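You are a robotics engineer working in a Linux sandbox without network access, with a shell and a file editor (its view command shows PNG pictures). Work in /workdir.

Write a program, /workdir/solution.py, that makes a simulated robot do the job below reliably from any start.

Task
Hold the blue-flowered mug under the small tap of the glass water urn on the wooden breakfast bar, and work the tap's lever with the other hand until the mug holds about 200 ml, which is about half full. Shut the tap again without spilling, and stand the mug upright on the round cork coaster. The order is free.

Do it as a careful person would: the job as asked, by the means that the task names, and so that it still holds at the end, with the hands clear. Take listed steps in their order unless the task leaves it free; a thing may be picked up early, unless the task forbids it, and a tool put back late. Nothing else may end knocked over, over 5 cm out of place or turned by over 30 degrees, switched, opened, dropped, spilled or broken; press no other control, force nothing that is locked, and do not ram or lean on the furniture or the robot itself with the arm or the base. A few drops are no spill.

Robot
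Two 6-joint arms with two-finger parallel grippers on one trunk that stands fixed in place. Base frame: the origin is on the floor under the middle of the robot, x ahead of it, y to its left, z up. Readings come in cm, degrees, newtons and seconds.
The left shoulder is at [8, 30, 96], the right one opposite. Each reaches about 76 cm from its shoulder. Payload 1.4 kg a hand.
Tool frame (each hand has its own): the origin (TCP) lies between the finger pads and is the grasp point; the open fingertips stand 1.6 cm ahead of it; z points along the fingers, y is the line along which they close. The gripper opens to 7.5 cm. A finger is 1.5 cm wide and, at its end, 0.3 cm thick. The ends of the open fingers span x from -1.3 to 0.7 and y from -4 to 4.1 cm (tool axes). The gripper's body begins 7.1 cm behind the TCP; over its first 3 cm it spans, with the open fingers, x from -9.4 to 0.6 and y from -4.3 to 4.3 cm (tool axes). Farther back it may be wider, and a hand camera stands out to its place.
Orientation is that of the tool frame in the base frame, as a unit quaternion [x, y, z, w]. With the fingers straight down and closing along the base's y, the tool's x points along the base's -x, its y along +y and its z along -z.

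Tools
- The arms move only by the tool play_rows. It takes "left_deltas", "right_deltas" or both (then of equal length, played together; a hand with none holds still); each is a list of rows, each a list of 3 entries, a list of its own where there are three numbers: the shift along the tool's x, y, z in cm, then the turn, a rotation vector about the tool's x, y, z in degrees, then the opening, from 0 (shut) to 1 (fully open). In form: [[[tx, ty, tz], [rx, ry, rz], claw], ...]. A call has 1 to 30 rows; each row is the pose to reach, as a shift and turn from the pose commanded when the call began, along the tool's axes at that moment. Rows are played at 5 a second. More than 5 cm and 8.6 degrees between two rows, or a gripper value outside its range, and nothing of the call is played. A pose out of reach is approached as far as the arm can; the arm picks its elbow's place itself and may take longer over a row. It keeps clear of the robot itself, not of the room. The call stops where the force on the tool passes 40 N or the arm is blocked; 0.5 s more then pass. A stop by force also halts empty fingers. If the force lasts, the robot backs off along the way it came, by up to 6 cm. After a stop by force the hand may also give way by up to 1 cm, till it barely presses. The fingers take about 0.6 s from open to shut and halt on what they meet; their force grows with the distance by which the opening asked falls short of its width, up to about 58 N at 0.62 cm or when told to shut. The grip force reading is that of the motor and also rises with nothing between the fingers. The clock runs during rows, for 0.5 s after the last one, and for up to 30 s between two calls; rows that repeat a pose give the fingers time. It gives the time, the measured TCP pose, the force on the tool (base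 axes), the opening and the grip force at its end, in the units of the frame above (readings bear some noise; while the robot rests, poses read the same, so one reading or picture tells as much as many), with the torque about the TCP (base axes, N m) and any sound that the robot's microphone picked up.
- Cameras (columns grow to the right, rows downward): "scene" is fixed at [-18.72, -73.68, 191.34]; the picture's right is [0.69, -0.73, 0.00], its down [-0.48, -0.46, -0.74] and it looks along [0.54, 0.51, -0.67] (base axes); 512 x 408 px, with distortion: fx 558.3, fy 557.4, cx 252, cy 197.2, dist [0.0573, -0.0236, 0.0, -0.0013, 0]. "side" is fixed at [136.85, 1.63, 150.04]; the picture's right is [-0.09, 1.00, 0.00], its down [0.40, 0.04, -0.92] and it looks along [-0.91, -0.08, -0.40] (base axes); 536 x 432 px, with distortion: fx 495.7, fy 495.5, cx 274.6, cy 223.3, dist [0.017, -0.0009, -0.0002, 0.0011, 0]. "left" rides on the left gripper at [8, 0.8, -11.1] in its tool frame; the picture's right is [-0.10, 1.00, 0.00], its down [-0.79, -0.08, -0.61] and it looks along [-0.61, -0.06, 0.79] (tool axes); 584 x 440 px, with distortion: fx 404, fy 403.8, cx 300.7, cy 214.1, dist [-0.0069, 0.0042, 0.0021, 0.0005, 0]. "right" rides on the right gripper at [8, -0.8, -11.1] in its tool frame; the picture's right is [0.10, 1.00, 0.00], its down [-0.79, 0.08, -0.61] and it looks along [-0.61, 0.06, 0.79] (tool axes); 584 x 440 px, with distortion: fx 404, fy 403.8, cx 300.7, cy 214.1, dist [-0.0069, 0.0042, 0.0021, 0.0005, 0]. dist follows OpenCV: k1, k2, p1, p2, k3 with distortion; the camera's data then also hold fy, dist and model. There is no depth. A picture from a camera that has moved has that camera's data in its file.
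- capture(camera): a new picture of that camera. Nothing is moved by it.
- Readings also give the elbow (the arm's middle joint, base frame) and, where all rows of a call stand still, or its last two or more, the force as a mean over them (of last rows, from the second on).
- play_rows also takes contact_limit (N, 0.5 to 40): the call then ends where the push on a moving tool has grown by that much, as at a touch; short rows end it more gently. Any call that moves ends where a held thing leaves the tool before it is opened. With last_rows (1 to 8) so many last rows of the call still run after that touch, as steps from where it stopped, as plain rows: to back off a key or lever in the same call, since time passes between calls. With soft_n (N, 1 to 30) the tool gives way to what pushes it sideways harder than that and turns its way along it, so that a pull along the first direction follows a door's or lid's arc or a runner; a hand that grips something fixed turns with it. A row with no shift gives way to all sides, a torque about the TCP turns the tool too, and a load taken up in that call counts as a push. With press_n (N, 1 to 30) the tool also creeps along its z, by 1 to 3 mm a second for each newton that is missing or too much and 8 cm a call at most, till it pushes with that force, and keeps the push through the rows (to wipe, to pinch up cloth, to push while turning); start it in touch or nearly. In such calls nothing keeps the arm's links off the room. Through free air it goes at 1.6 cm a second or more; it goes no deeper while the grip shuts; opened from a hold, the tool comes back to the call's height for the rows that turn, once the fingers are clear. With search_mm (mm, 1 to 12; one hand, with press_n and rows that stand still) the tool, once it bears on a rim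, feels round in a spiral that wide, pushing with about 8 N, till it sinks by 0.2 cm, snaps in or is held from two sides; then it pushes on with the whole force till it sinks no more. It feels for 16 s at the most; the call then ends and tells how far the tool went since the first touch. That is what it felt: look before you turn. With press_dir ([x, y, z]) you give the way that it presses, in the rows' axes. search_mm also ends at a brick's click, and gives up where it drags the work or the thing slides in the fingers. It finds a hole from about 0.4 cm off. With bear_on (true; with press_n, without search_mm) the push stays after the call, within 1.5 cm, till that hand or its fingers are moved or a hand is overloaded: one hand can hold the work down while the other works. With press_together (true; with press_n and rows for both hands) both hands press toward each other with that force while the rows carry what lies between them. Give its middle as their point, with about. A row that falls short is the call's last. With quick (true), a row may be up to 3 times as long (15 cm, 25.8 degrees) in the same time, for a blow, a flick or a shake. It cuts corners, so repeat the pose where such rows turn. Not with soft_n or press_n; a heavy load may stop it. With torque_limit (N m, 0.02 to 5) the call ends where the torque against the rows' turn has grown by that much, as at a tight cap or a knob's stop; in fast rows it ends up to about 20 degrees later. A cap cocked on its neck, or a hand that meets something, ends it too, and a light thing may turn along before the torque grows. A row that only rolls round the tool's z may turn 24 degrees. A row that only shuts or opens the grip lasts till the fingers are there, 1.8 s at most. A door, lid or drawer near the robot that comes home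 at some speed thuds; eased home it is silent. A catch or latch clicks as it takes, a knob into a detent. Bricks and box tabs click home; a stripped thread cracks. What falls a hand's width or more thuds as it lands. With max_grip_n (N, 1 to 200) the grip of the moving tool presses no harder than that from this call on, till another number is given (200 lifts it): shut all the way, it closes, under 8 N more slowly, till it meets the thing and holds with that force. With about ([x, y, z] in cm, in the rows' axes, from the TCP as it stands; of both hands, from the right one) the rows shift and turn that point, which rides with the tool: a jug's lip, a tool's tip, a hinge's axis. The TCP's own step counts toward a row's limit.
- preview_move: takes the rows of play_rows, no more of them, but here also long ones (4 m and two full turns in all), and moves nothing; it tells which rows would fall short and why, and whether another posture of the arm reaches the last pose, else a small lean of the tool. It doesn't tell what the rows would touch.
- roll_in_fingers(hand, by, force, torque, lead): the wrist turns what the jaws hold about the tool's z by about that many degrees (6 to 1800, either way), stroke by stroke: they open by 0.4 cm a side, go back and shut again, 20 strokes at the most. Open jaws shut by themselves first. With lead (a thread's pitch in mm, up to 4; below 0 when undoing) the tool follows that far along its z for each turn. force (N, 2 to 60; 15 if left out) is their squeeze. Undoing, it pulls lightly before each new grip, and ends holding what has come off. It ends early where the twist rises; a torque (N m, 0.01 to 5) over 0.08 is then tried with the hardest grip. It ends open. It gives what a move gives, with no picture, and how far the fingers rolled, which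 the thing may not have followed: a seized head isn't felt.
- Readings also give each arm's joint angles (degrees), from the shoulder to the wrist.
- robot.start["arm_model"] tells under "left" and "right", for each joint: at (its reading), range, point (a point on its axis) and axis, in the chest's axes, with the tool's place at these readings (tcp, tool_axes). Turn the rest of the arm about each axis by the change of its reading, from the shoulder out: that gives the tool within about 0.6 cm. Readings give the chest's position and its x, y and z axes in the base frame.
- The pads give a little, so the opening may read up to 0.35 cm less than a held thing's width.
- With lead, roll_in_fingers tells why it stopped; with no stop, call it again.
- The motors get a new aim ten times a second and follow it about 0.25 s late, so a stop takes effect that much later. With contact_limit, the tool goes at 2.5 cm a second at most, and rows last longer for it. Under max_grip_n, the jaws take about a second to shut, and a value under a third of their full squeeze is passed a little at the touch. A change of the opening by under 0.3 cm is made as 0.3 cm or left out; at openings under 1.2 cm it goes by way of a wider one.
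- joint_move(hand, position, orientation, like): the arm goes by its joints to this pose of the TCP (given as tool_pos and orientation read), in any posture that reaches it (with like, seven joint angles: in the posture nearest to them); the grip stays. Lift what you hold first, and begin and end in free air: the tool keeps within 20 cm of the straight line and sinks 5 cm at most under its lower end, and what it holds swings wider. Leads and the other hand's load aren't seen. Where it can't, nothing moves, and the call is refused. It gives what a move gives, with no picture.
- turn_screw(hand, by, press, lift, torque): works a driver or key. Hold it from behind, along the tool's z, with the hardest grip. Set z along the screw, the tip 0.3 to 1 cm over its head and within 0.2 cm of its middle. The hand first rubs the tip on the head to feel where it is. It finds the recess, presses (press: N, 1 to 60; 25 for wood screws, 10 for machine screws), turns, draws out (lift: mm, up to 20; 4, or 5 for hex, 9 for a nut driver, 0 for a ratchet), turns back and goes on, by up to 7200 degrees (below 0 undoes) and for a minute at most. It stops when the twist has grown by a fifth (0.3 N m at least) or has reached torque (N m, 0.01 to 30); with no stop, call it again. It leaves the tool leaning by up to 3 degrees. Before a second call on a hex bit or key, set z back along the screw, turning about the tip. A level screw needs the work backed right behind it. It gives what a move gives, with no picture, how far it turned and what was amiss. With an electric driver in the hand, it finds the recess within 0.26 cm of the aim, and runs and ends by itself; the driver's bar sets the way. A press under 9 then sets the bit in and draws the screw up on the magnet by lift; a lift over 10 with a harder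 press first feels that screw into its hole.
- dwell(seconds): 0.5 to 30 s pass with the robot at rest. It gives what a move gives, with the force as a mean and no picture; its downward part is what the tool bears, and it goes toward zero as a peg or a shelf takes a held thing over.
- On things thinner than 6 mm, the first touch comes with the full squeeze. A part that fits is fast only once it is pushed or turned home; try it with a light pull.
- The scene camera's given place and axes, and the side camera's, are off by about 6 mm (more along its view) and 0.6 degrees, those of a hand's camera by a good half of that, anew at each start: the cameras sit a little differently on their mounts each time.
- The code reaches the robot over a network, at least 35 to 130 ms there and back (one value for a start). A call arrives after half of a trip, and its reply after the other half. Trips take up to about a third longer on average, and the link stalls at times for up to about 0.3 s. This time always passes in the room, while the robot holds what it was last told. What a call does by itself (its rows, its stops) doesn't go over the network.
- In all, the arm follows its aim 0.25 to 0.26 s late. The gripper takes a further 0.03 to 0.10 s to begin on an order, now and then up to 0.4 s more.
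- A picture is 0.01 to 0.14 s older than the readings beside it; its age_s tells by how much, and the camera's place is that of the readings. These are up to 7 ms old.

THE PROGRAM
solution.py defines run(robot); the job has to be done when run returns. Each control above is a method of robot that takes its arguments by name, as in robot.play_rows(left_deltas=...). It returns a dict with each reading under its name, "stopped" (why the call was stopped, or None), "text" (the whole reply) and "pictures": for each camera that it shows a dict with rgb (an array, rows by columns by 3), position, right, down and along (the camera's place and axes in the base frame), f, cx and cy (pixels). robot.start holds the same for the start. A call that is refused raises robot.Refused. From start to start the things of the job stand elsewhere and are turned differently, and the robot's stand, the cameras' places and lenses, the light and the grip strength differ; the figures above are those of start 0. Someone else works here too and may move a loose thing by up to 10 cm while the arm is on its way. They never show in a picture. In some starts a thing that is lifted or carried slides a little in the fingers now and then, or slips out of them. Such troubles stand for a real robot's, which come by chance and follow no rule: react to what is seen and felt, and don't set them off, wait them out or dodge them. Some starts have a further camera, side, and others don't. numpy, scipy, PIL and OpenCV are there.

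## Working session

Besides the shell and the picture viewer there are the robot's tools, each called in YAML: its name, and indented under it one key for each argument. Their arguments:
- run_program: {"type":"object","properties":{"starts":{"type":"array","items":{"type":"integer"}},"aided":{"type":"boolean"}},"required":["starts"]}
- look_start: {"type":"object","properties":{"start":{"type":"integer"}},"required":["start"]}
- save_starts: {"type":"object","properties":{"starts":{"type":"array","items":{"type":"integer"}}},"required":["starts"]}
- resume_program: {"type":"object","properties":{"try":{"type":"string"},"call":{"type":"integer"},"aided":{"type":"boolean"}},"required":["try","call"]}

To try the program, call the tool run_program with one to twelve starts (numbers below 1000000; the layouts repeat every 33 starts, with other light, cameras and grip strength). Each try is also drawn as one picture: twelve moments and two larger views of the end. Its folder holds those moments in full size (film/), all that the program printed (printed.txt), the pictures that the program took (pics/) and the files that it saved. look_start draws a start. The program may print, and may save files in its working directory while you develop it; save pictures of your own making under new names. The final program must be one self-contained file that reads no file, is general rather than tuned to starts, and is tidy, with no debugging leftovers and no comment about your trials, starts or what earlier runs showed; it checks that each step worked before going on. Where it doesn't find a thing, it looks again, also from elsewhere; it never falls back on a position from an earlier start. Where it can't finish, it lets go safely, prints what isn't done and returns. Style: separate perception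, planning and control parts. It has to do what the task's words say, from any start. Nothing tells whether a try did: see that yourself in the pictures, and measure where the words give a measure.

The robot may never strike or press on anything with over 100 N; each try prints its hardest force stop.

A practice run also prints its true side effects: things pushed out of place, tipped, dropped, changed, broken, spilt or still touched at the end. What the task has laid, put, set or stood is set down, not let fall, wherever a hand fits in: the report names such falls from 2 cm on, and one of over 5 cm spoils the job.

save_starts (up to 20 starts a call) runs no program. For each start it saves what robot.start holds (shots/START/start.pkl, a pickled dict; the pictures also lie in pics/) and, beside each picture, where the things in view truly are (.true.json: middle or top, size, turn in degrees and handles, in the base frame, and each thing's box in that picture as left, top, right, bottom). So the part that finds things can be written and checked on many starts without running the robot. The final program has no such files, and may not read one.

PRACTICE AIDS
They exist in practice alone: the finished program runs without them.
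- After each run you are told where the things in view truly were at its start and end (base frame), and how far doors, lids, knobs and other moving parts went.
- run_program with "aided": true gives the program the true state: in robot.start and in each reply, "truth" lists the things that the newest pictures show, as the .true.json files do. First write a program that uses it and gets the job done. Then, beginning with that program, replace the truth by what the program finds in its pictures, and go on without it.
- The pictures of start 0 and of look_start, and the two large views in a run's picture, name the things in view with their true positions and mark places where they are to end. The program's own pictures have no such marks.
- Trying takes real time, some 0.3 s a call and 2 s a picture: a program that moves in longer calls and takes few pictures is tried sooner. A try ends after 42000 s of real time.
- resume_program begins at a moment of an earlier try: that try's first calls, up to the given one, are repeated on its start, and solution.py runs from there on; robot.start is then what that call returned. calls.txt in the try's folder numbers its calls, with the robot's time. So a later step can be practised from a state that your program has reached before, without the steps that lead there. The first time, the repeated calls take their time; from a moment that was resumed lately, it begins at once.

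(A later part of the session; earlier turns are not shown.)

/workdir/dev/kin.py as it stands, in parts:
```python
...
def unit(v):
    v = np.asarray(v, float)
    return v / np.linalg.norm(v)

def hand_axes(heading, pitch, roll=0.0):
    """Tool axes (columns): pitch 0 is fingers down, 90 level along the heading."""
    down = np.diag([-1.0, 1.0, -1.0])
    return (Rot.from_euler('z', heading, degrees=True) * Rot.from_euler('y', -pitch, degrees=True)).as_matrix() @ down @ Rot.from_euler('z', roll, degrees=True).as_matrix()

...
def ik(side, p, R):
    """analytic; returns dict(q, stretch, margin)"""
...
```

```bash
cd /workdir; cat > dev/ctl.py <<'E'
import pickle
from scipy.spatial.transform import Slerp
np.set_printoptions(precision=2, suppress=True, linewidth=160)
CAM = {'left': (np.array([8, .8, -11.1]), np.array([[-0.10, 1, 0], [-0.79, -0.08, -0.61], [-0.61, -0.06, 0.79]]).T),
       'right': (np.array([8, -.8, -11.1]), np.array([[0.10, 1, 0], [-0.79, 0.08, -0.61], [-0.61, 0.06, 0.79]]).T)}

class Bot:
    def __init__(self, robot):
        self.r = robot; self.s = robot.start; self.claw = {'left': 1.0, 'right': 1.0}; self.log = []
        self.truth = {}
        self.take(robot.start, 'start')
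    def take(self, s, tag=''):
        if 'left_tool_pos' in s: self.s = s
        for t in s.get('truth') or []: self.truth[t['name']] = t
        self.log.append((tag, s))
        return s
    def pose(self, side):
        return np.array(self.s[side + '_tool_pos']), Rot.from_quat(self.s[side + '_orientation']).as_matrix()
    def show(self, side, tag=''):
        s = self.s
        print(f"[{s['clock']:.1f}] {tag} {side} p={s[side+'_tool_pos']} F={s[side+'_contact_force']} T={s[side+'_ft_torque']} gap={s[side+'_finger_gap']} g={s[side+'_grasp_force']} q={s[side+'_joint angles']} stop={s['stopped']}")
    def rows(self, side, way, cm=2.5, deg=5, claw=None):
        p0, R0 = self.pose(side); p, R = p0, R0; out = []
        for (p1, R1) in way:
            rv = Rot.from_matrix(R.T @ R1).as_rotvec()
            n = max(1, int(np.ceil(max(np.linalg.norm(p1 - p) / cm, np.degrees(np.linalg.norm(rv)) / deg))))
            for k in range(1, n + 1):
                out.append((p + (p1 - p) * k / n, R @ Rot.from_rotvec(rv * k / n).as_matrix()))
            p, R = np.array(p1, float), R1
        return out
    def play(self, side, poses, claw=None, **kw):
        if claw is not None: self.claw[side] = claw
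        p0, R0 = self.pose(side)
        for i in range(0, len(poses), 30):
            ch = poses[i:i + 30]
            rows = [[list(map(float, R0.T @ (p - p0))), list(map(float, Rot.from_matrix(R0.T @ R).as_rotvec(degrees=True))), self.claw[side]] for p, R in ch]
            s = self.take(self.r.play_rows(**{side + '_deltas': rows}, **kw), 'play')
            p0, R0 = ch[-1]
            if s['stopped']: print('STOP', s['stopped']); break
        return s
    def go(self, side, way, cm=2.5, deg=5, claw=None, fix=0, tag='', **kw):
        way = [(np.array(p, float), R) for p, R in way]
        s = self.play(side, self.rows(side, way, cm, deg), claw, **kw)
        for k in range(fix + 1):
            p, R = self.pose(side); e = way[-1][0] - p; a = Rot.from_matrix(way[-1][1] @ R.T).as_rotvec(degrees=True)
            print('   err', e, a)
            if k == fix or (np.linalg.norm(e) < .15 and np.linalg.norm(a) < 1): break
            s = self.play(side, self.rows(side, way[-1:], cm, deg), claw, **kw)
        self.show(side, tag)
        return s
    def grip(self, side, claw, n=4, **kw):
        s = self.play(side, [self.pose(side)] * n, claw, **kw); self.show(side, 'grip'); return s
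    def cap(self, cam, tag=''):
        s = self.take(self.r.capture(camera=cam), 'cap:' + tag)
        print('cap', cam, tag, len(self.log) - 1)
        return s['pictures'][cam]
    def save(self):
        pickle.dump(self.log, open('log.pkl', 'wb'))
    def lift(self, side):
        sg = 1 if side == 'left' else -1
        p, R = self.pose(side)
        self.go(side, [([28, p[1], 90], R), ([28, p[1], 104], hand_axes(0, 20)), ([30, sg * 33, 114], hand_axes(0, 50))], tag='lift')

def look_pose(side, target, dist, azim, elev, spin=None):
    """tool pose whose camera is at target + dist*(dir) and looks at the target; best spin"""
    c = np.array(target) + dist * np.array([np.cos(np.radians(azim)) * np.cos(np.radians(elev)), np.sin(np.radians(azim)) * np.cos(np.radians(elev)), np.sin(np.radians(elev))])
    al = unit(np.array(target) - c); r = unit(np.cross(al, [0, 0, 1])); d = np.cross(al, r)
    t, C = CAM[side]; C = Rot.from_matrix(C).as_matrix(); out = []
    for sp in (range(0, 360, 10) if spin is None else [spin]):
        Rc = np.c_[r, d, al] @ Rot.from_euler('z', sp, degrees=True).as_matrix() @ Rot.from_euler('x', -8, degrees=True).as_matrix()
        R = Rc @ C.T; p = c - R @ t
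        s = ik(side, p, R); q = s['q']
        m = min((51.3 - s['D']) * 5, 88 - abs(q[3]), 88 - abs(q[4]), 118 - abs(q[5]), 175 - q[2])
        out.append((m, sp, p, R, q))
    return max(out, key=lambda o: o[0])
E
cat > dev/t2.py <<'E'
exec(open('dev/kin.py').read()); exec(open('dev/ctl.py').read())
for tgt in ([62.4,-31.7,102],[56.3,-13.4,102],[56,16.5,102]):
  print(tgt)
  for dist in (22,28):
    for el in (35,45,55,65):
        best=max((look_pose('right',tgt,dist,az,el)+(az,) for az in range(120,280,10)),key=lambda o:o[0])
        print(dist,el,round(best[0],1),best[1],best[2],best[4],best[5])
E
python3 dev/t2.py
```

```text
[62.4, -31.7, 102]
22 35 47.2 110 [ 55.74 -32.63 107.22] [  7.73  14.49  86.09  31.79 -18.89 -70.85] 200
22 45 36.1 100 [ 56.5  -32.28 108.1 ] [  9.1   18.48  78.61  39.67 -21.96 -81.87] 200
22 55 24.6 90 [ 57.37 -31.94 108.86] [  9.78  22.5   70.89  47.56 -23.5  -93.39] 200
22 65 13.0 30 [ 58.69 -28.7  109.04] [  17.95   35.73   56.61   59.71  -46.65 -105.02] 150
28 35 47.4 100 [ 50.69 -32.27 110.45] [ 12.88   5.18  93.55  33.07 -31.33 -70.59] 190
28 45 37.5 80 [ 52.05 -30.23 111.98] [ 17.9   13.37  82.75  42.26 -42.17 -80.48] 180
28 55 26.8 60 [ 53.9  -28.89 113.34] [ 19.58  21.83  68.75  54.54 -45.97 -91.24] 170
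28 65 14.1 50 [ 55.75 -29.37 114.62] [  16.88   27.41   54.31   66.    -39.41 -103.87] 170
[56.3, -13.4, 102]
22 35 50.3 110 [ 49.91 -15.47 107.22] [ 32.68  12.34  87.77  37.02 -29.55 -59.32] 210
22 45 39.6 100 [ 50.59 -15.   108.1 ] [ 33.58  17.04  79.44  45.85 -31.4  -69.54] 210
22 55 30.4 80 [ 51.08 -13.74 108.71] [ 36.6   23.33  71.52  53.71 -39.02 -79.52] 200
22 65 21.8 70 [ 52.06 -13.46 109.37] [ 35.56  27.    63.03  62.26 -36.   -91.43] 200
28 35 48.6 100 [ 45.49 -17.94 110.45] [ 34.44  -1.95 100.75  33.65 -32.49 -69.36] 210
28 45 39.5 80 [ 46.07 -15.56 111.98] [ 39.8    6.39  90.74  42.58 -43.42 -78.52] 200
28 55 29.1 60 [ 47.35 -13.67 113.34] [ 41.49  14.45  78.3   54.03 -47.04 -88.94] 190
28 65 17.2 40 [ 49.19 -12.45 114.54] [  40.6    22.28   62.91   66.92  -44.78 -100.82] 180
[56, 16.5, 102]
22 35 25.3 80 [ 50.37  12.07 106.59] [ 55.71  38.45  66.59  16.13 -34.11 -92.35] 230
22 45 16.0 80 [ 51.67  11.94 107.73] [  52.29   39.64   56.4    31.01  -23.12 -101.04] 240
22 55 4.9 70 [ 52.17  12.67 108.56] [  51.79   44.84   43.52   43.09  -21.7  -113.12] 240
22 65 -7.2 60 [ 52.77  13.49 109.27] [  50.9    58.24   13.8    64.32  -19.28 -125.15] 240
28 35 28.5 90 [ 48.82   7.04 110.24] [ 51.48  24.02  76.24  22.45 -22.59 -89.55] 240
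28 45 16.5 80 [ 49.55   8.27 111.98] [  51.58   29.2    63.36   34.31  -22.55 -101.51] 240
28 55 4.5 70 [ 50.45   9.69 113.48] [  51.2    37.62   44.24   49.43  -21.25 -113.55] 240
28 65 -8.3 50 [ 50.66  11.91 114.62] [  52.6    52.6    13.8    69.31  -24.14 -126.26] 230
```

```bash
cd /workdir; cat > dev/e1.py <<'E'
def run(robot):
    b = Bot(robot)
    print([m for m in dir(robot) if not m.startswith('_')])
    print(robot.start.get('truth'))
    try:
        b.lift('right'); print(b.s['text']); print(b.s.keys(), b.s['pictures'].keys())
        b.lift('left')
        b.cap('scene'); b.cap('side'); b.cap('left'); b.cap('right')
        mug = np.array(b.truth['floral mug']['centre']); piv = np.array(b.truth['water filter urn tap']['pivot'])
        for tgt, dist, az, el in [(mug, 34, 190, 50), (mug + [0,0,3], 26, 180, 55), (mug + [0,0,3], 26, 200, 45), (piv, 30, 230, 30), (piv, 24, 200, 35), (piv, 22, 250, 20)]:
            m, sp, p, R, q = look_pose('right', tgt, dist, az, el)
            print('look', m, sp, p, q)
            b.go('right', [(p, R)], fix=1, tag='look')
            b.cap('right')
        b.cap('left'); b.cap('scene')
        print(b.truth)
    finally:
        b.save()
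E
cat > dev/mk.sh <<'E'
#!/bin/bash
cd /workdir; cat dev/kin.py dev/ctl.py "$@" > solution.py
E
chmod +x dev/mk.sh; dev/mk.sh dev/e1.py
```

```text
(no output)
```

run_program:
  starts: [0]
  aided: true

```text
start 0: the program ran to its end; ended at 27 s after 26 calls; force stops 0; side effects: none; picture: runs/003_start0/film.png
truly, at the start (base frame, cm): floral mug middle [62.4, -31.7, 100.0], turned 22.0 degrees; cork coaster middle [69.8, 10.4, 95.3], turned -142.0 degrees; water filter urn tap middle [57.9, -13.4, 113.1], turned to 0.0 degrees (shut 0.0, open 80.0)
truly, at the end (base frame, cm): floral mug middle [62.4, -31.7, 100.0], turned 22.0 degrees; cork coaster middle [69.8, 10.4, 95.3], turned -142.0 degrees; water filter urn tap middle [57.9, -13.4, 113.1], turned to 0.0 degrees (shut 0.0, open 80.0); water filter urn middle [69.5, -13.4, 107.5], turned -90.0 degrees
truly, parts that move: water filter urn tap turns from 0 (shut) to 80 (open) degrees: 0 at the start, 0 to 0 on the way, 0 at the end
0913724313877 70 [ 54.88 -30.3  112.84] [ 16.03  20.56  69.68  51.6  -38.54 -92.79]
   err [0.2  0.4  0.52] [-0.28 -0.62  0.15]
   err [-0.3  -0.17 -0.34] [-0.39  0.7  -0.2 ]
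[15.4] look right p=[55.18, -30.13, 113.18] F=[-4.0, -2.8, -1.5] T=[0.1, -0.02, 0.03] gap=7.5 g=0.1 q=[16.1, 20.9, 0.0, 68.6, 51.5, 128.3, -92.8] stop=None
cap right  12
look 35.49257347765732 100 [ 53.84 -33.25 111.93] [  8.28  13.48  76.28  46.77 -21.4  -82.51]
   err [-0.14 -0.29  0.1 ] [ 1.78 -0.66 -0.35]
   err [-0.05 -0.01  0.12] [-0.27  0.07  0.02]
[17.8] look right p=[53.89, -33.24, 111.81] F=[4.0, 0.6, 1.5] T=[-0.04, 0.06, -0.01] gap=7.5 g=0.0 q=[8.3, 13.6, 0.0, 76.4, 46.6, 111.3, -82.2] stop=None
cap right  15
look 31.41235244604264 110 [ 49.47 -23.17 120.62] [ 14.36   1.37  72.41  51.79   0.64 -84.05]
   err [-0.2   0.55  0.06] [-0.42  0.14  0.96]
   err [-0.01  0.03 -0.03] [-0.12  0.15 -0.16]
[20.4] look right p=[49.48, -23.2, 120.65] F=[1.3, -0.1, -0.2] T=[0.01, -0.01, -0.07] gap=7.5 g=0.1 q=[14.3, 1.3, 0.0, 72.5, 51.7, 89.1, -84.2] stop=None
cap right  18
look 33.20695048440517 80 [ 50.87 -14.98 117.73] [ 36.41  11.58  78.63  35.69 -43.05 -84.79]
   err [ 0.65 -0.09 -0.65] [-0.44 -0.56 -0.56]
   err [ 0.01 -0.19 -0.5 ] [-0.55  1.18 -0.09]
[23.1] look right p=[50.86, -14.79, 118.23] F=[-2.7, -2.0, -0.4] T=[0.03, 0.06, 0.04] gap=7.5 g=0.1 q=[36.7, 11.4, 0.0, 78.6, 34.6, 133.3, -84.9] stop=None
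cap right  21
look 31.33653720104236 120 [ 55.68 -20.12 115.56] [  7.03  11.9   72.54  42.16  27.2  -86.66]
   err [ 0.01 -0.28  0.58] [ 0.93 -0.18  0.39]
   err [-0.03  0.11 -0.07] [-0.08 -0.07  0.12]
[26.5] look right p=[55.71, -20.23, 115.63] F=[-4.9, 1.5, -5.1] T=[0.01, -0.1, -0.05] gap=7.5 g=0.0 q=[6.9, 12.1, 0.0, 72.1, 42.5, 62.7, -86.7] stop=None
cap right  24
cap left  25
cap scene  26
{'floral mug': {'name': 'floral mug', 'centre': [62.4, -31.7, 100.0], 'size': [12.4, 8.4, 10.0], 'yaw': 22.0, 'tilt': 0, 'foot_top_z': [95.0, 105.0]}, 'cork coaster': {'name': 'cork coaster', 'centre': [69.8, 10.4, 95.3], 'size': [9.6, 9.1, 0.7], 'yaw': -142.0, 'tilt': 0, 'foot_top_z': [95.0, 95.7]}, 'water filter urn tap': {'name': 'water filter urn tap', 'centre': [57.9, -13.4, 113.1], 'handles': [[56.0, -13.4, 113.4]], 'moves': 'turns', 'axis': [0.0, 0.0, 1.0], 'pivot': [59.5, -13.4, 112.0], 'now': 0.0, 'shut_open': [0.0, 80.0]}, 'water filter urn': {'name': 'water filter urn', 'centre': [69.5, -13.4, 107.5], 'size': [20.0, 24.9, 25.0], 'yaw': -90.0, 'tilt': 0, 'foot_top_z': [95.0, 120.0]}}
```

```bash
cd /workdir; ls runs/003_start0 runs/003_start0/*/; head -c 3500 runs/003_start0/printed.txt; cat > dev/sheet.py <<'E'
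import sys,pickle,cv2,numpy as np,glob
def load(run):
    return pickle.load(open(glob.glob(f'/workdir/runs/{run}*/log.pkl')[0],'rb'))
def sheet(ims,out,cols=3,w=584,h=440):
    ims=[cv2.resize(i,(w,h),interpolation=cv2.INTER_AREA) for i in ims]
    while len(ims)%cols: ims.append(np.zeros((h,w,3),np.uint8))
    cv2.imwrite(out,np.vstack([np.hstack(ims[i:i+cols]) for i in range(0,len(ims),cols)]))
if __name__=='__main__':
    L=load(sys.argv[1]); want=[int(a) for a in sys.argv[2:]]; ims=[]
    for i,(tag,s) in enumerate(L):
        if tag.startswith('cap') and (not want or i in want):
            for c,p in s['pictures'].items():
                im=p['rgb'][:,:,::-1].copy(); cv2.putText(im,f'{i} {c} {tag[4:]}',(5,20),0,.6,(0,255,255),2); ims.append(im)
    sheet(ims,'/workdir/dev/c.png',cols=3 if len(ims)>4 else 2)
E
python3 dev/sheet.py 003 9 12 15 18 21 24 25 26 7
```

```text
runs/003_start0:
calls.txt
film
film.png
log.pkl
pics
printed.txt
solution.py

runs/003_start0/film/:
00_0s.png
01_8s.png
02_8s.png
03_8s.png
04_13s.png
05_13s.png
06_20s.png
07_20s.png
08_26s.png
09_27s.png
10_27s.png
11_27s.png

runs/003_start0/pics/:
000_left.json
000_left.png
000_right.json
000_right.png
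000_scene.json
000_scene.png
000_side.json
000_side.png
004_scene.json
004_scene.png
005_side.json
005_side.png
006_left.json
006_left.png
007_right.json
007_right.png
011_right.json
011_right.png
014_right.json
014_right.png
017_right.json
017_right.png
021_right.json
021_right.png
024_right.json
024_right.png
028_right.json
028_right.png
029_left.json
029_left.png
030_scene.json
030_scene.png
['Refused', 'start']
[{'name': 'floral mug', 'centre': [62.4, -31.7, 100.0], 'size': [12.4, 8.4, 10.0], 'yaw': 22.0, 'tilt': 0, 'foot_top_z': [95.0, 105.0]}, {'name': 'cork coaster', 'centre': [69.8, 10.4, 95.3], 'size': [9.6, 9.1, 0.7], 'yaw': -142.0, 'tilt': 0, 'foot_top_z': [95.0, 95.7]}, {'name': 'water filter urn tap', 'centre': [57.9, -13.4, 113.1], 'handles': [[56.0, -13.4, 113.4]], 'moves': 'turns', 'axis': [0.0, 0.0, 1.0], 'pivot': [59.5, -13.4, 112.0], 'now': 0.0, 'shut_open': [0.0, 80.0]}]
   err [ 0.12 -0.01  0.3 ] [-0.15 -0.97  0.06]
[3.6] lift right p=[29.88, -32.99, 113.7] F=[-1.2, 3.5, -4.8] T=[-0.02, -0.04, -0.1] gap=7.5 g=0.1 q=[-12.0, -31.4, 0.0, 100.6, 62.4, 80.9, -7.8] stop=None
clock: 3.6
left_tool_pos: [39.75, 29.89, 88.54]
left_orientation: [0.005, 1.0, 0.004, 0.001]
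left_contact_force: [-0.5, 0.1, -0.2]
left_ft_torque: [0.05, -0.03, 0.0]
left_finger_gap: 7.5
left_grasp_force: 0.0
left_joint angles: [0.5, 26.7, 0.0, 93.3, 59.9, 90.5, -0.2]
left_elbow: [19.92, 29.91, 119.59]
right_tool_pos: [29.88, -32.99, 113.7]
right_orientation: [0.001, 0.91, 0.001, 0.415]
right_contact_force: [-1.2, 3.5, -4.8]
right_ft_torque: [-0.02, -0.04, -0.1]
right_finger_gap: 7.5
right_grasp_force: 0.1
right_joint angles: [-12.0, -31.4, 0.0, 100.6, 62.4, 80.9, -7.8]
right_elbow: [-5.5, -27.61, 118.49]
right joints allow a turn about the tool's z of: [140.0, -120.0]
chest position: [0.0, -0.01, 95.99]
chest axes: [[1.0, 0.0, 0.0], [0.0, 1.0, 0.0], [0.0, 0.0, 1.0]]
dict_keys(['stopped', 'text', 'clock', 'left_tool_pos', 'left_orientation', 'left_contact_force', 'left_ft_torque', 'left_finger_gap', 'left_grasp_force', 'left_joint angles', 'left_elbow', 'right_tool_pos', 'right_orientation', 'right_contact_force', 'right_ft_torque', 'right_finger_gap', 'right_grasp_force', 'right_joint angles', 'right_elbow', "right joints allow a turn about the tool's z of", 'chest position', 'chest axes', 'truth', 'pictures']) dict_keys([])
   err [ 0.07 -0.05  0.39] [-0.1  -0.97 -0.05]
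[7.8] lift left p=[29.93, 33.05, 113.61] F=[1.2, -1.6, 1.7] T=[0.01, 0.11, -0.01] gap=7.5 g=0.0 q=[-11.9, -31.4, 0.0, 100.8, 62.2, 81.2, -7.9] stop=None
cap scene  3
cap side  4
cap left  5
cap right  6
look 29.00826828436979 90 [ 49.24 -32.51 115.6 ] [ 13.38   9.86  72.75  58.99 -31.81 -81.21]
   err [ 0.27 -0.11 -0.46] [-0.23  0.62 -0.03]
   err [-0.13 -0.04 -0.26] [ 0.18  0.39 -0.18]
[13.4] look right p=[49.37, -32.47, 115.86] F=[-6.1, -2.2, -6.7] T=[-0.02, -0.05, 0.0] gap=7.5 g=0.1 q=[13.4, 10.0, 0.0, 72.4, 58.7, 121.9, -81.5] stop=None
cap right  9
look 25.20913724313877 70 [ 54.88 -30.3  112.84] [ 16.03  20.56  69.68  51.6  -38.54 -92.79]
   err [0.2  0.4  0.52] [-0.28 -0.62  0.15]
   err [-0.3  -0.17 -0.34] [-0.39  0.7  -0.2 ]
[15.4] look right p=[55.18, -30.13, 113.18] F=[-4.0, -2.8, -1.5] T=[0.1, -0.02, 0.03] gap=7.5 g=0.1 q=[16.1, 20.9, 0.0, 68.6, 51.5, 128.3, -92.8] stop=None
cap right  12
look 35.49257347765732 100 [ 53.84 -33.25 111.93] [  8.28  13.48  76.28  46.77 -21.4  -82.51]
   err [-0.14 -0.29  0.1 ] [ 1.78 -0.66 -0.35]
   err [-0.05 -0.01  0.12] [-0.27  0.07  0.02]
[17.8] look right p=[53.89, -33.24, 111.81] F=[4.0, 0.6, 1.5] T=[-0.04, 0.06, -0.01] gap=7.5 g=0.0 q=[8.3, 13.6, 0.0, 76.4, 46.6, 111.3, -82.2] stop=None
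cap right  15
look 31.41235244604264 110 [ 49.47 -23.17 120.62] [ 14.36   1.37  72.41  51.79   0.64 -84.05]
   err [-0.2   0.55  0.06] [-0.42  0.14  0.96]
   err [-0.01  0.03 -0.03] [-0.12  0.15 -0.16]
[20.4] look right p=[49.48, -23.2, 120.6
```

View /workdir/dev/c.png

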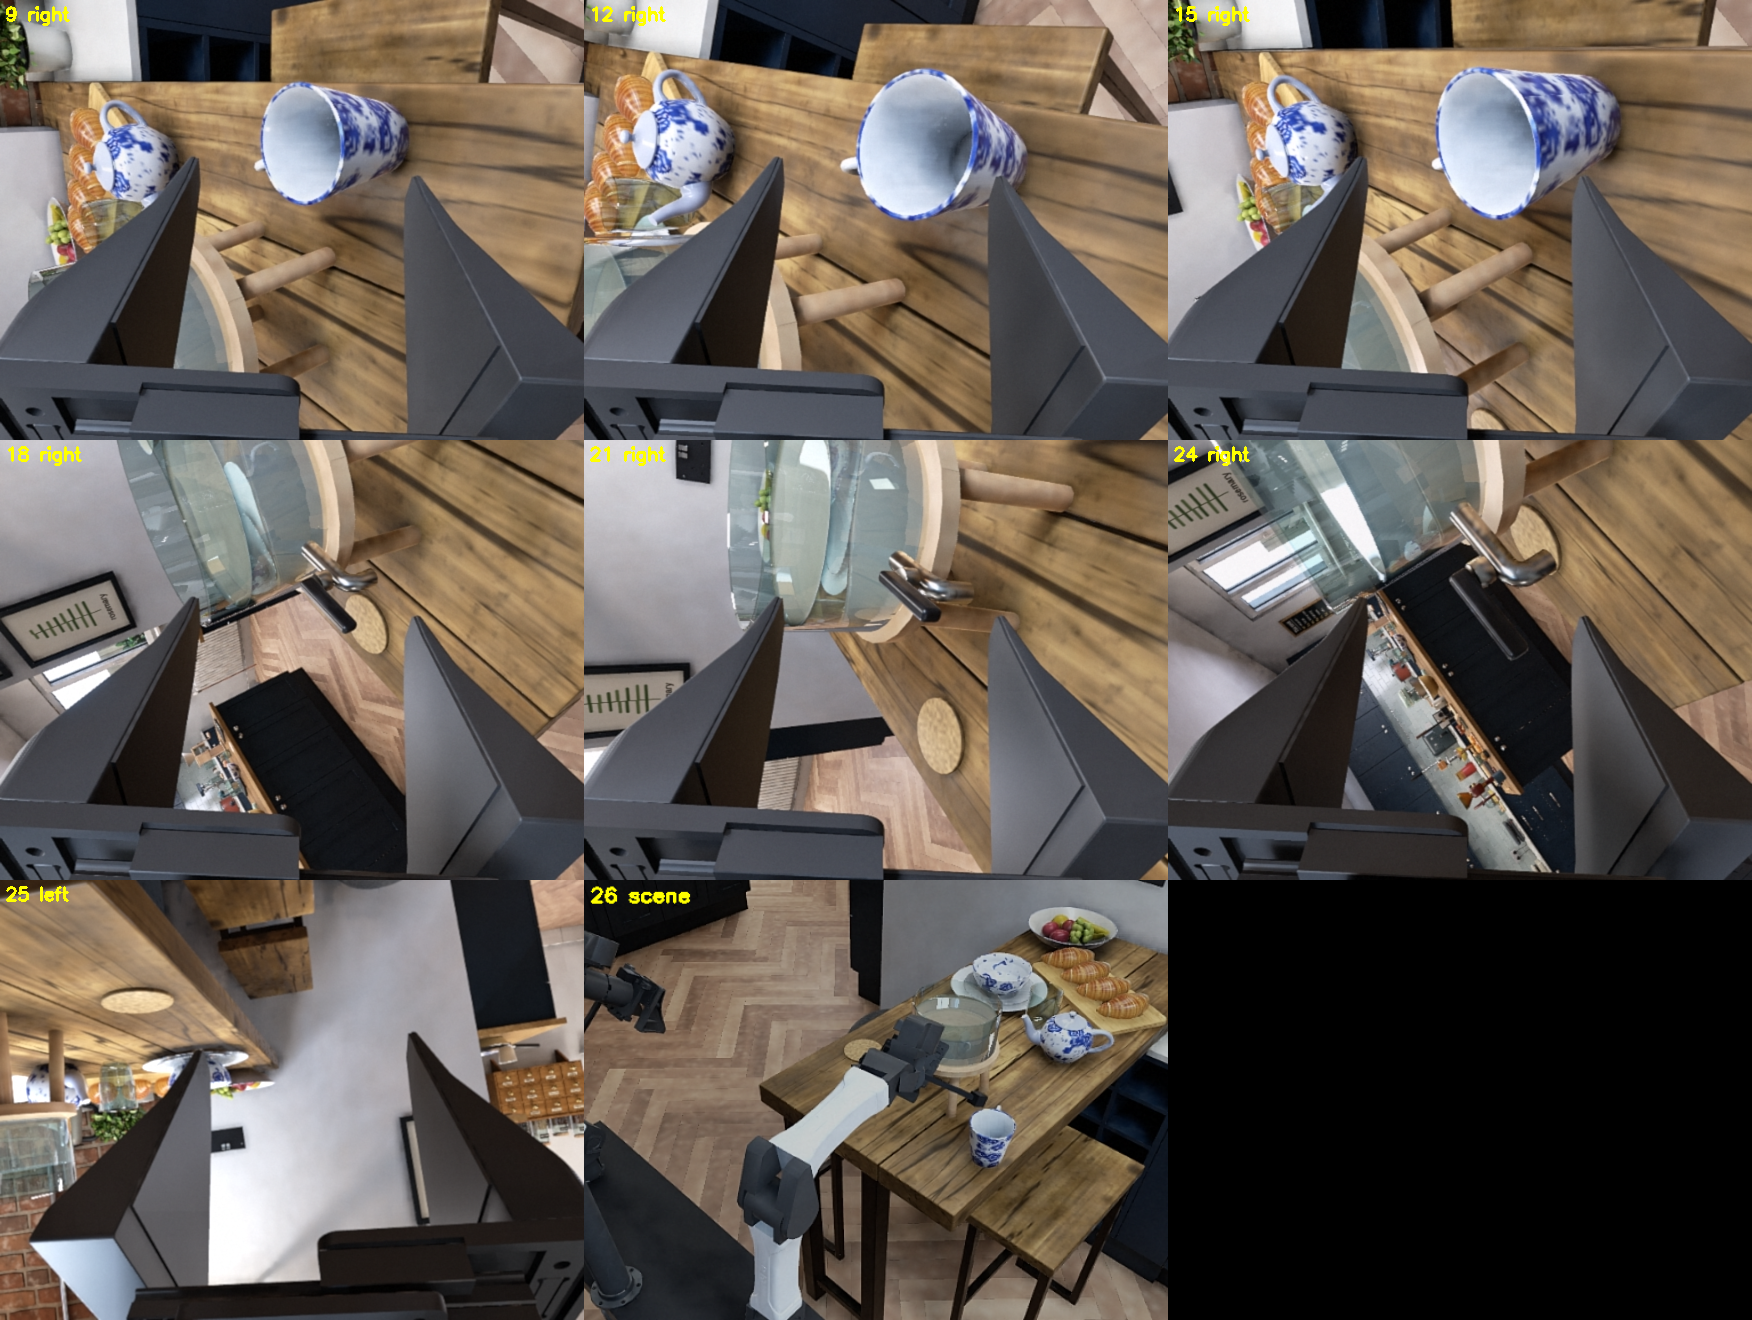

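```bash
cd /workdir; cat > dev/geo.py <<'E'
import numpy as np, cv2
from scipy.spatial.transform import Rotation as Rot
class Cam:
    def __init__(self, p):
        self.rgb = p['rgb']; self.c = np.array(p['position'], float)
        self.R = Rot.from_matrix(np.c_[p['right'], p['down'], p['along']]).as_matrix()
        self.K = np.array([[p['f'], 0, p['cx']], [0, p.get('fy', p['f']), p['cy']], [0, 0, 1.]])
        self.d = np.array(p.get('dist', np.zeros(5)), float)
    def proj(self, X):
        X = np.asarray(X, float); v = (X - self.c) @ self.R
        x, y = v[..., 0] / v[..., 2], v[..., 1] / v[..., 2]; r2 = x * x + y * y
        k1, k2, p1, p2, k3 = self.d; g = 1 + r2 * (k1 + r2 * (k2 + r2 * k3))
        xd = x * g + 2 * p1 * x * y + p2 * (r2 + 2 * x * x); yd = y * g + p1 * (r2 + 2 * y * y) + 2 * p2 * x * y
        return np.stack([self.K[0, 0] * xd + self.K[0, 2], self.K[1, 1] * yd + self.K[1, 2]], -1)
    def ray(self, uv):
        n = cv2.undistortPoints(np.asarray(uv, float).reshape(-1, 1, 2), self.K, self.d).reshape(-1, 2)
        r = np.c_[n, np.ones(len(n))] @ self.R.T
        return r / np.linalg.norm(r, axis=1, keepdims=True)
    def plane(self, uv, z):
        r = self.ray(uv); return self.c + r * ((z - self.c[2]) / r[:, 2:])
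def circ(c, r, z, n=90):
    a = np.linspace(0, 2 * np.pi, n); return np.c_[c[0] + r * np.cos(a), c[1] + r * np.sin(a), np.full(n, z)]
def draw(im, cam, X, col, k=1, off=(0, 0), dots=False):
    uv = (cam.proj(X) - off + .5) * k - .5
    if dots:
        for u in uv: cv2.circle(im, tuple(np.round(u * 16).astype(int)), 24, col, -1, cv2.LINE_AA, 4)
    else: cv2.polylines(im, [np.round(uv * 16).astype(np.int32)], False, col, 1, cv2.LINE_AA, 4)
def mug_axis(t):
    y = np.radians(t['yaw']); return np.array(t['centre'][:2]) - 2.0 * np.array([np.cos(y), np.sin(y)])
E
cat > dev/t3.py <<'E'
import sys; sys.path.insert(0,'dev')
from geo import *; from sheet import *
L=load('003'); T={t['name']:t for _,s in L for t in s.get('truth') or []}
ims=[]
for i in (9,12,18,21,24,25):
    cam=Cam(list(L[i][1]['pictures'].values())[0]); im=cam.rgb[:,:,::-1].copy()
    m=mug_axis(T['floral mug']); piv=np.array(T['water filter urn tap']['pivot'])
    if i<18:
        draw(im,cam,circ(m,4.2,105),(0,255,0)); draw(im,cam,circ(m,2.9,95),(0,255,0))
    else:
        draw(im,cam,circ(piv+[12.45,0,0],10,107),(0,255,0))
        draw(im,cam,np.array([piv,piv+[0,0,1.4],piv+[-3.5,0,1.4]]),(0,0,255))
        draw(im,cam,circ(T['cork coaster']['centre'],4.55,95.7),(0,255,0))
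    ims.append(im)
sheet(ims,'dev/c.png')
E
python3 dev/t3.py
```

```text
(no output)
```

View /workdir/dev/c.png

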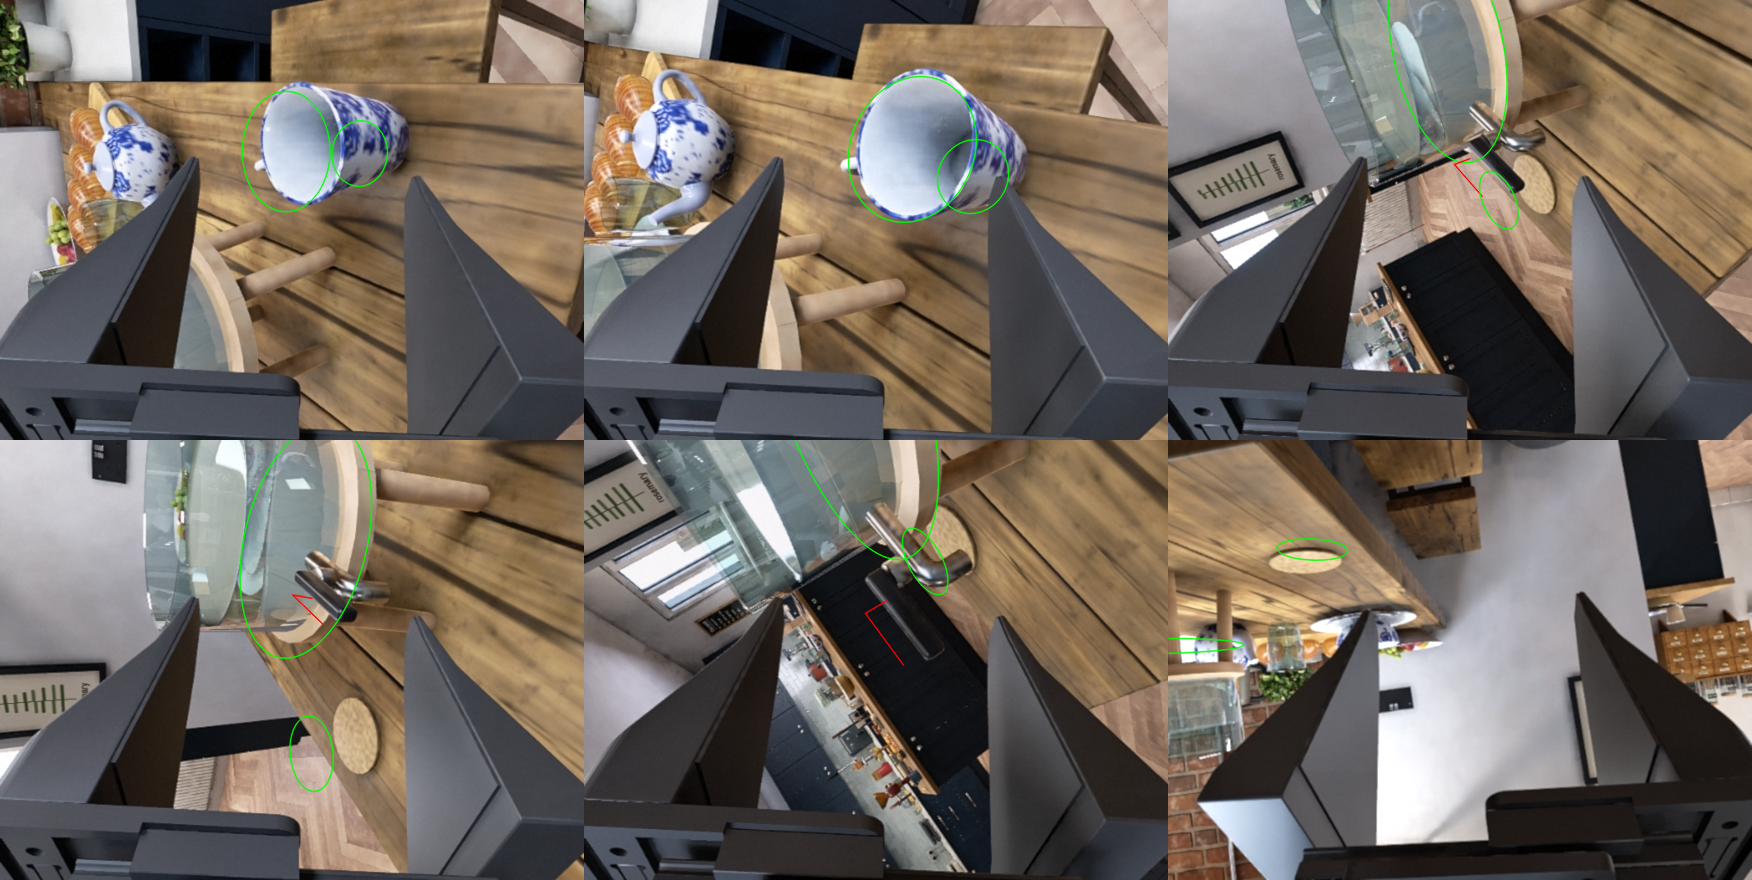

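```bash
cd /workdir; cat > dev/e2.py <<'E'
def run(robot):
    b = Bot(robot)
    try:
        b.lift('right'); b.lift('left')
        for side, sg in (('right', -1), ('left', 1)):
            P = []
            for roll in (0, 40, 80, 105):
                P.append(([38, sg * 30, 114], hand_axes(-sg * 10, 45, sg * roll)))
            P += [([45, sg * 30, 114], hand_axes(-sg * 10, 55, sg * 105)), ([52, sg * 28, 114], hand_axes(-sg * 20, 60, sg * 90)), ([52, sg * 28, 114], hand_axes(-sg * 20, 60, sg * 45)),
                  ([52, sg * 28, 114], hand_axes(-sg * 20, 60, 0)), ([52, sg * 28, 114], hand_axes(-sg * 50, 60, 0)), ([44, sg * 28, 114], hand_axes(-sg * 50, 45, 0)),
                  ([40, sg * 15, 112], hand_axes(-sg * 60, 45, 0)), ([40, sg * 15, 112], hand_axes(-sg * 20, 40, 0)), ([40, sg * 10, 112], hand_axes(sg * 10, 45, 0)),
                  ([40, sg * 10, 112], hand_axes(sg * 10, 45, -sg * 40)), ([40, sg * 10, 113], hand_axes(-sg * 10, 50, -sg * 85)), ([40, sg * 5, 113], hand_axes(-sg * 30, 60, -sg * 45)),
                  ([40, sg * 0, 112], hand_axes(-sg * 30, 60, 0)), ([40, sg * 0, 112], hand_axes(-sg * 30, 75, sg * 45)), ([40, sg * 0, 113], hand_axes(-sg * 40, 70, sg * 95)),
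                  ([40, sg * 10, 118], hand_axes(-sg * 40, 55, sg * 95)), ([38, sg * 30, 114], hand_axes(-sg * 10, 45, sg * 80)), ([38, sg * 30, 114], hand_axes(-sg * 10, 45, 0))]
            for p, R in P:
                print(ik(side, np.array(p, float), R))
                b.go(side, [(p, R)], cm=3.5, deg=7); b.cap(side)
        # the left camera looks at the right hand
        b.go('left', [([34, 20, 116], hand_axes(-60, 60, 0))])
        for roll in (0, -45, -90):
            b.go('right', [([38, -4, 112], hand_axes(20, 60, roll))]); b.cap('left', 'hand'); b.cap('scene')
        b.go('right', [([38, -4, 112], hand_axes(20, 60, 0))], claw=0); b.cap('left', 'hand'); b.cap('right', 'shut')
    finally:
        b.save()
E
dev/mk.sh dev/e2.py
```

```text
(no output)
```

run_program:
  starts: [0,24,31]
  aided: true

```text
start 0: the program ran to its end; ended at 103 s after 103 calls; force stops 0; side effects: none; picture: runs/004_start0/film.png
truly, at the start (base frame, cm): floral mug middle [62.4, -31.7, 100.0], turned 22.0 degrees; cork coaster middle [69.8, 10.4, 95.3], turned -142.0 degrees; water filter urn tap middle [57.9, -13.4, 113.1], turned to 0.0 degrees (shut 0.0, open 80.0)
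truly, at the end (base frame, cm): floral mug middle [62.4, -31.7, 100.0], turned 22.0 degrees; cork coaster middle [69.8, 10.4, 95.3], turned -142.0 degrees; water filter urn tap middle [57.9, -13.4, 113.1], turned to 0.0 degrees (shut 0.0, open 80.0); water filter urn middle [69.5, -13.4, 107.5], turned -90.0 degrees
truly, parts that move: water filter urn tap turns from 0 (shut) to 80 (open) degrees: 0 at the start, 0 to 0 on the way, 0 at the end
.06]
[78.8]  left p=[40.24, -0.22, 111.62] F=[3.2, -2.9, 3.2] T=[0.07, 0.1, 0.03] gap=7.5 g=0.1 q=[52.4, -4.9, 0.0, 111.0, 0.9, 111.5, -38.8] stop=None
cap left  82
{'q': array([-50.5 ,  -8.88, 115.36,   3.84,   9.86,  91.37]), 'D': np.float64(32.65300813628213)}
   err [-0.01  0.11 -0.32] [ 0.73  0.55 -0.37]
[81.0]  left p=[40.01, -0.11, 113.32] F=[0.8, -3.2, 0.8] T=[-0.01, -0.03, 0.04] gap=7.5 g=0.1 q=[50.9, -8.8, 0.0, 115.2, 3.0, 100.5, -91.1] stop=None
cap left  84
{'q': array([-35.02, -13.46,  94.35,  44.21,  -4.07,  97.86]), 'D': np.float64(39.3910210531266)}
   err [0.06 0.06 0.48] [-0.64 -0.28  0.01]
[82.5]  left p=[39.94, 9.94, 117.52] F=[-0.6, -1.2, -3.4] T=[-0.05, -0.1, 0.1] gap=7.5 g=0.0 q=[35.4, -13.4, 0.0, 95.0, 44.2, 86.4, -98.0] stop=None
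cap left  86
{'q': array([ -6.46, -21.38,  99.41,  57.02,  -2.5 ,  82.5 ]), 'D': np.float64(37.88039506123226)}
   err [-0.2  -0.02 -0.52] [-0.4   0.2   0.35]
[84.5]  left p=[38.2, 30.02, 114.52] F=[0.4, -1.9, 0.3] T=[0.07, -0.01, 0.06] gap=7.5 g=0.1 q=[6.5, -20.7, 0.0, 97.8, 57.8, 87.5, -83.1] stop=None
cap left  88
{'q': array([  3.68, -12.32,  86.72,  61.42,  -9.63,   9.77]), 'D': np.float64(41.521176666252956)}
   err [ 0.23 -0.15  0.09] [ 0.05 -0.01  0.08]
[87.5]  left p=[37.77, 30.15, 113.91] F=[-3.5, -0.7, -4.4] T=[0.07, -0.09, 0.02] gap=7.5 g=0.1 q=[-4.1, -12.7, 0.0, 87.2, 61.4, 80.1, -10.1] stop=None
cap left  90
   err [-0.08 -0.02  0.08] [ 0.    0.03 -0.79]
[90.4]  left p=[34.08, 20.02, 115.92] F=[0.9, 1.6, 1.3] T=[0.04, 0.08, -0.02] gap=7.5 g=0.0 q=[-1.4, -15.5, 0.0, 90.2, 64.8, 41.0, -41.5] stop=None
   err [0.5  0.04 0.1 ] [ 0.35 -0.66 -0.21]
[93.2]  right p=[37.5, -4.04, 111.9] F=[-2.2, -3.2, -4.2] T=[-0.08, 0.05, 0.1] gap=7.5 g=0.1 q=[47.3, -6.2, 0.0, 96.0, 34.0, 113.1, 14.5] stop=None
cap left hand 93
cap scene  94
   err [-0.33  0.05 -0.61] [-1.37  0.26  0.35]
[95.7]  right p=[38.33, -4.05, 112.61] F=[1.7, 0.3, 2.8] T=[0.02, 0.07, 0.02] gap=7.5 g=0.0 q=[51.8, -4.1, 0.0, 95.9, 31.6, 117.1, -27.0] stop=None
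cap left hand 96
cap scene  97
   err [-0.11 -0.15  0.46] [ 0.83 -0.24 -0.24]
[98.4]  right p=[38.11, -3.85, 111.54] F=[2.5, 3.7, 2.2] T=[-0.02, 0.09, 0.01] gap=7.5 g=0.1 q=[56.1, -5.4, 0.0, 104.6, 27.0, 120.6, -70.4] stop=None
cap left hand 99
cap scene  100
   err [-0.01 -0.11 -0.13] [0.4  0.44 0.05]
[102.9]  right p=[38.01, -3.89, 112.13] F=[-0.9, 0.6, -1.9] T=[0.0, -0.06, 0.06] gap=0.0 g=44.5 q=[47.1, -5.8, 0.0, 96.0, 32.6, 113.6, 13.8] stop=None
cap left hand 102
cap right shut 103

start 24: the program ran to its end; ended at 105 s after 103 calls; force stops 0; side effects: none; picture: runs/004_start24/film.png
truly, at the start (base frame, cm): floral mug middle [62.0, -21.4, 100.0], turned 166.0 degrees; cork coaster middle [71.8, 22.4, 95.3], turned -94.0 degrees; water filter urn tap middle [60.9, 1.0, 113.1], turned to 0.0 degrees (shut 0.0, open 80.0)
truly, at the end (base frame, cm): floral mug middle [62.0, -21.4, 100.0], turned 166.0 degrees; cork coaster middle [71.8, 22.4, 95.3], turned -94.0 degrees; water filter urn tap middle [60.9, 1.0, 113.1], turned to 0.0 degrees (shut 0.0, open 80.0); water filter urn middle [72.5, 1.0, 107.5], turned -90.0 degrees
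truly, parts that move: water filter urn tap turns from 0 (shut) to 80 (open) degrees: 0 at the start, 0 to 0 on the way, 0 at the end
1]
[80.4]  left p=[40.3, -0.3, 111.65] F=[0.6, 0.3, 0.0] T=[-0.06, 0.06, 0.0] gap=7.5 g=0.2 q=[52.4, -4.6, 0.0, 110.6, 1.1, 111.7, -39.0] stop=None
cap left  82
{'q': array([-50.5 ,  -8.88, 115.36,   3.84,   9.86,  91.37]), 'D': np.float64(32.65300813628213)}
   err [ 0.    0.14 -0.41] [ 0.78  0.64 -0.25]
[82.8]  left p=[40.0, -0.14, 113.41] F=[1.9, -6.3, 3.5] T=[0.03, 0.09, 0.09] gap=7.5 g=0.2 q=[50.8, -8.8, 0.0, 115.2, 3.0, 100.4, -91.1] stop=None
cap left  84
{'q': array([-35.02, -13.46,  94.35,  44.21,  -4.07,  97.86]), 'D': np.float64(39.3910210531266)}
   err [ 0.27 -0.17  0.13] [-0.26 -0.    0.02]
[84.3]  left p=[39.73, 10.17, 117.87] F=[-2.5, 0.8, -3.8] T=[-0.06, -0.09, 0.02] gap=7.5 g=0.0 q=[35.2, -14.2, 0.0, 95.1, 44.3, 86.1, -98.0] stop=None
cap left  86
{'q': array([ -6.46, -21.38,  99.41,  57.02,  -2.5 ,  82.5 ]), 'D': np.float64(37.88039506123226)}
   err [-0.31  0.09 -0.17] [-0.54  0.71  0.25]
[86.4]  left p=[38.31, 29.91, 114.17] F=[0.5, -1.0, 1.5] T=[0.09, -0.01, 0.07] gap=7.5 g=0.0 q=[6.9, -21.1, 0.0, 99.4, 56.3, 88.0, -82.8] stop=None
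cap left  88
{'q': array([  3.68, -12.32,  86.72,  61.42,  -9.63,   9.77]), 'D': np.float64(41.521176666252956)}
   err [ 0.11 -0.25  0.13] [-0.1  -0.51  0.04]
[89.5]  left p=[37.89, 30.25, 113.87] F=[-3.3, -2.2, -6.3] T=[0.06, -0.09, 0.06] gap=7.5 g=0.1 q=[-4.3, -12.1, 0.0, 86.5, 62.0, 79.9, -10.4] stop=None
cap left  90
   err [-0.15 -0.15 -0.03] [ 0.33 -0.34 -0.92]
[92.4]  left p=[34.15, 20.15, 116.03] F=[-2.5, -2.7, -4.9] T=[0.08, -0.05, 0.13] gap=7.5 g=0.0 q=[-1.8, -14.9, 0.0, 89.5, 65.5, 40.5, -41.6] stop=None
   err [0.2  0.18 0.01] [-0.14 -0.59 -0.09]
[95.2]  right p=[37.8, -4.18, 111.99] F=[1.3, 0.5, 1.9] T=[-0.11, 0.09, 0.11] gap=7.5 g=0.1 q=[46.5, -6.4, 0.0, 96.3, 33.3, 112.3, 14.3] stop=None
cap left hand 93
cap scene  94
   err [-0.21 -0.17 -0.42] [-0.96  0.35  0.12]
[98.0]  right p=[38.21, -3.83, 112.42] F=[0.5, 0.4, 1.2] T=[0.04, 0.03, -0.01] gap=7.5 g=0.0 q=[52.2, -4.0, 0.0, 96.2, 31.4, 117.5, -27.1] stop=None
cap left hand 96
cap scene  97
   err [-0.15 -0.25  0.48] [ 0.71 -0.3  -0.02]
[100.7]  right p=[38.15, -3.75, 111.52] F=[3.6, 4.3, 3.3] T=[0.02, 0.1, 0.02] gap=7.5 g=0.1 q=[56.2, -5.1, 0.0, 104.3, 26.9, 120.9, -70.1] stop=None
cap left hand 99
cap scene  100
   err [0.08 0.02 0.04] [ 0.67  0.49 -0.19]
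[105.3]  right p=[37.92, -4.02, 111.96] F=[0.2, 0.7, 0.3] T=[-0.03, -0.03, 0.0] gap=0.0 g=42.1 q=[47.0, -6.2, 0.0, 96.6, 32.4, 113.4, 13.5] stop=None
cap left hand 102
cap right shut 103

start 31: the program ran to its end; ended at 101 s after 103 calls; force stops 0; side effects: none; picture: runs/004_start31/film.png
truly, at the start (base frame, cm): floral mug middle [69.2, -32.3, 100.0], turned -78.0 degrees; cork coaster middle [49.2, 12.8, 95.3], turned -157.0 degrees; water filter urn tap middle [57.9, -1.6, 113.1], turned to 0.0 degrees (shut 0.0, open 80.0)
truly, at the end (base frame, cm): floral mug middle [69.2, -32.3, 100.0], turned -78.0 degrees; cork coaster middle [49.2, 12.8, 95.3], turned -157.0 degrees; water filter urn tap middle [57.9, -1.6, 113.1], turned to 0.0 degrees (shut 0.0, open 80.0); water filter urn middle [69.5, -1.6, 107.5], turned -90.0 degrees
truly, parts that move: water filter urn tap turns from 0 (shut) to 80 (open) degrees: 0 at the start, 0 to 0 on the way, 0 at the end
  left p=[40.22, -0.29, 111.75] F=[3.5, -3.3, 2.2] T=[-0.02, 0.08, -0.05] gap=7.5 g=0.1 q=[52.6, -4.8, 0.0, 110.7, 0.8, 112.1, -38.8] stop=None
cap left  82
{'q': array([-50.5 ,  -8.88, 115.36,   3.84,   9.86,  91.37]), 'D': np.float64(32.65300813628213)}
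   err [ 0.01  0.09 -0.33] [0.54 0.82 0.17]
[79.5]  left p=[39.99, -0.09, 113.33] F=[0.0, -2.5, -0.9] T=[-0.11, -0.06, 0.07] gap=7.5 g=0.1 q=[50.7, -9.0, 0.0, 115.6, 2.7, 100.0, -91.6] stop=None
cap left  84
{'q': array([-35.02, -13.46,  94.35,  44.21,  -4.07,  97.86]), 'D': np.float64(39.3910210531266)}
   err [ 0.05 -0.18  0.15] [-0.22  0.19 -0.24]
[80.9]  left p=[39.95, 10.18, 117.85] F=[-0.8, -1.1, -2.5] T=[-0.04, -0.06, 0.11] gap=7.5 g=0.1 q=[35.1, -13.9, 0.0, 95.1, 43.8, 86.4, -97.9] stop=None
cap left  86
{'q': array([ -6.46, -21.38,  99.41,  57.02,  -2.5 ,  82.5 ]), 'D': np.float64(37.88039506123226)}
   err [-0.2   0.04 -0.23] [-0.33  0.28  0.37]
[82.9]  left p=[38.2, 29.96, 114.23] F=[2.0, -2.5, 3.2] T=[0.1, -0.06, 0.01] gap=7.5 g=0.0 q=[6.6, -21.0, 0.0, 98.9, 57.0, 87.6, -83.0] stop=None
cap left  88
{'q': array([  3.68, -12.32,  86.72,  61.42,  -9.63,   9.77]), 'D': np.float64(41.521176666252956)}
   err [ 0.23 -0.09  0.13] [-0.2  -0.61  0.25]
[85.9]  left p=[37.77, 30.09, 113.87] F=[-3.1, -1.3, -5.4] T=[0.08, -0.1, 0.03] gap=7.5 g=0.1 q=[-3.9, -12.2, 0.0, 86.5, 62.2, 80.2, -10.3] stop=None
cap left  90
   err [-0.14 -0.13 -0.01] [ 0.37 -0.31 -1.22]
[88.7]  left p=[34.14, 20.13, 116.01] F=[-1.6, 1.0, -0.5] T=[0.01, 0.0, 0.02] gap=7.5 g=0.1 q=[-1.7, -15.4, 0.0, 90.1, 64.7, 40.8, -41.1] stop=None
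   err [0.32 0.36 0.28] [ 0.46 -1.01 -0.07]
[91.5]  right p=[37.68, -4.36, 111.72] F=[-1.1, -3.5, -3.6] T=[-0.07, 0.03, 0.08] gap=7.5 g=0.1 q=[46.5, -6.4, 0.0, 96.5, 33.9, 112.4, 14.3] stop=None
cap left hand 93
cap scene  94
   err [-0.24 -0.22 -0.62] [-1.42  0.67  0.26]
[94.0]  right p=[38.24, -3.78, 112.62] F=[-0.2, -0.2, 1.4] T=[-0.01, 0.11, 0.0] gap=7.5 g=0.2 q=[52.3, -4.1, 0.0, 96.1, 31.0, 117.6, -27.0] stop=None
cap left hand 96
cap scene  97
   err [-0.15 -0.14  0.48] [ 0.79 -0.47 -0.09]
[96.6]  right p=[38.15, -3.86, 111.52] F=[1.9, -0.8, -1.3] T=[0.1, 0.06, 0.03] gap=7.5 g=0.0 q=[56.0, -5.2, 0.0, 104.2, 27.3, 120.6, -70.1] stop=None
cap left hand 99
cap scene  100
   err [ 0.13 -0.2  -0.05] [ 0.56  0.63 -0.5 ]
[101.1]  right p=[37.87, -3.8, 112.05] F=[1.9, 3.2, 3.5] T=[-0.12, 0.05, 0.06] gap=0.0 g=42.4 q=[47.3, -6.1, 0.0, 96.4, 32.2, 113.4, 13.5] stop=None
cap left hand 102
cap right shut 103
```

```bash
cd /workdir; sed -i 's/^import pickle$/import pickle\n_LOG = open("out.txt", "w")\ndef print(*a): _LOG.write(" ".join(str(x) for x in a) + "\\n"); _LOG.flush()/' dev/ctl.py; python3 dev/sheet.py 004_start24 93 96 99 102 103 100 
```

```text
(no output)
```

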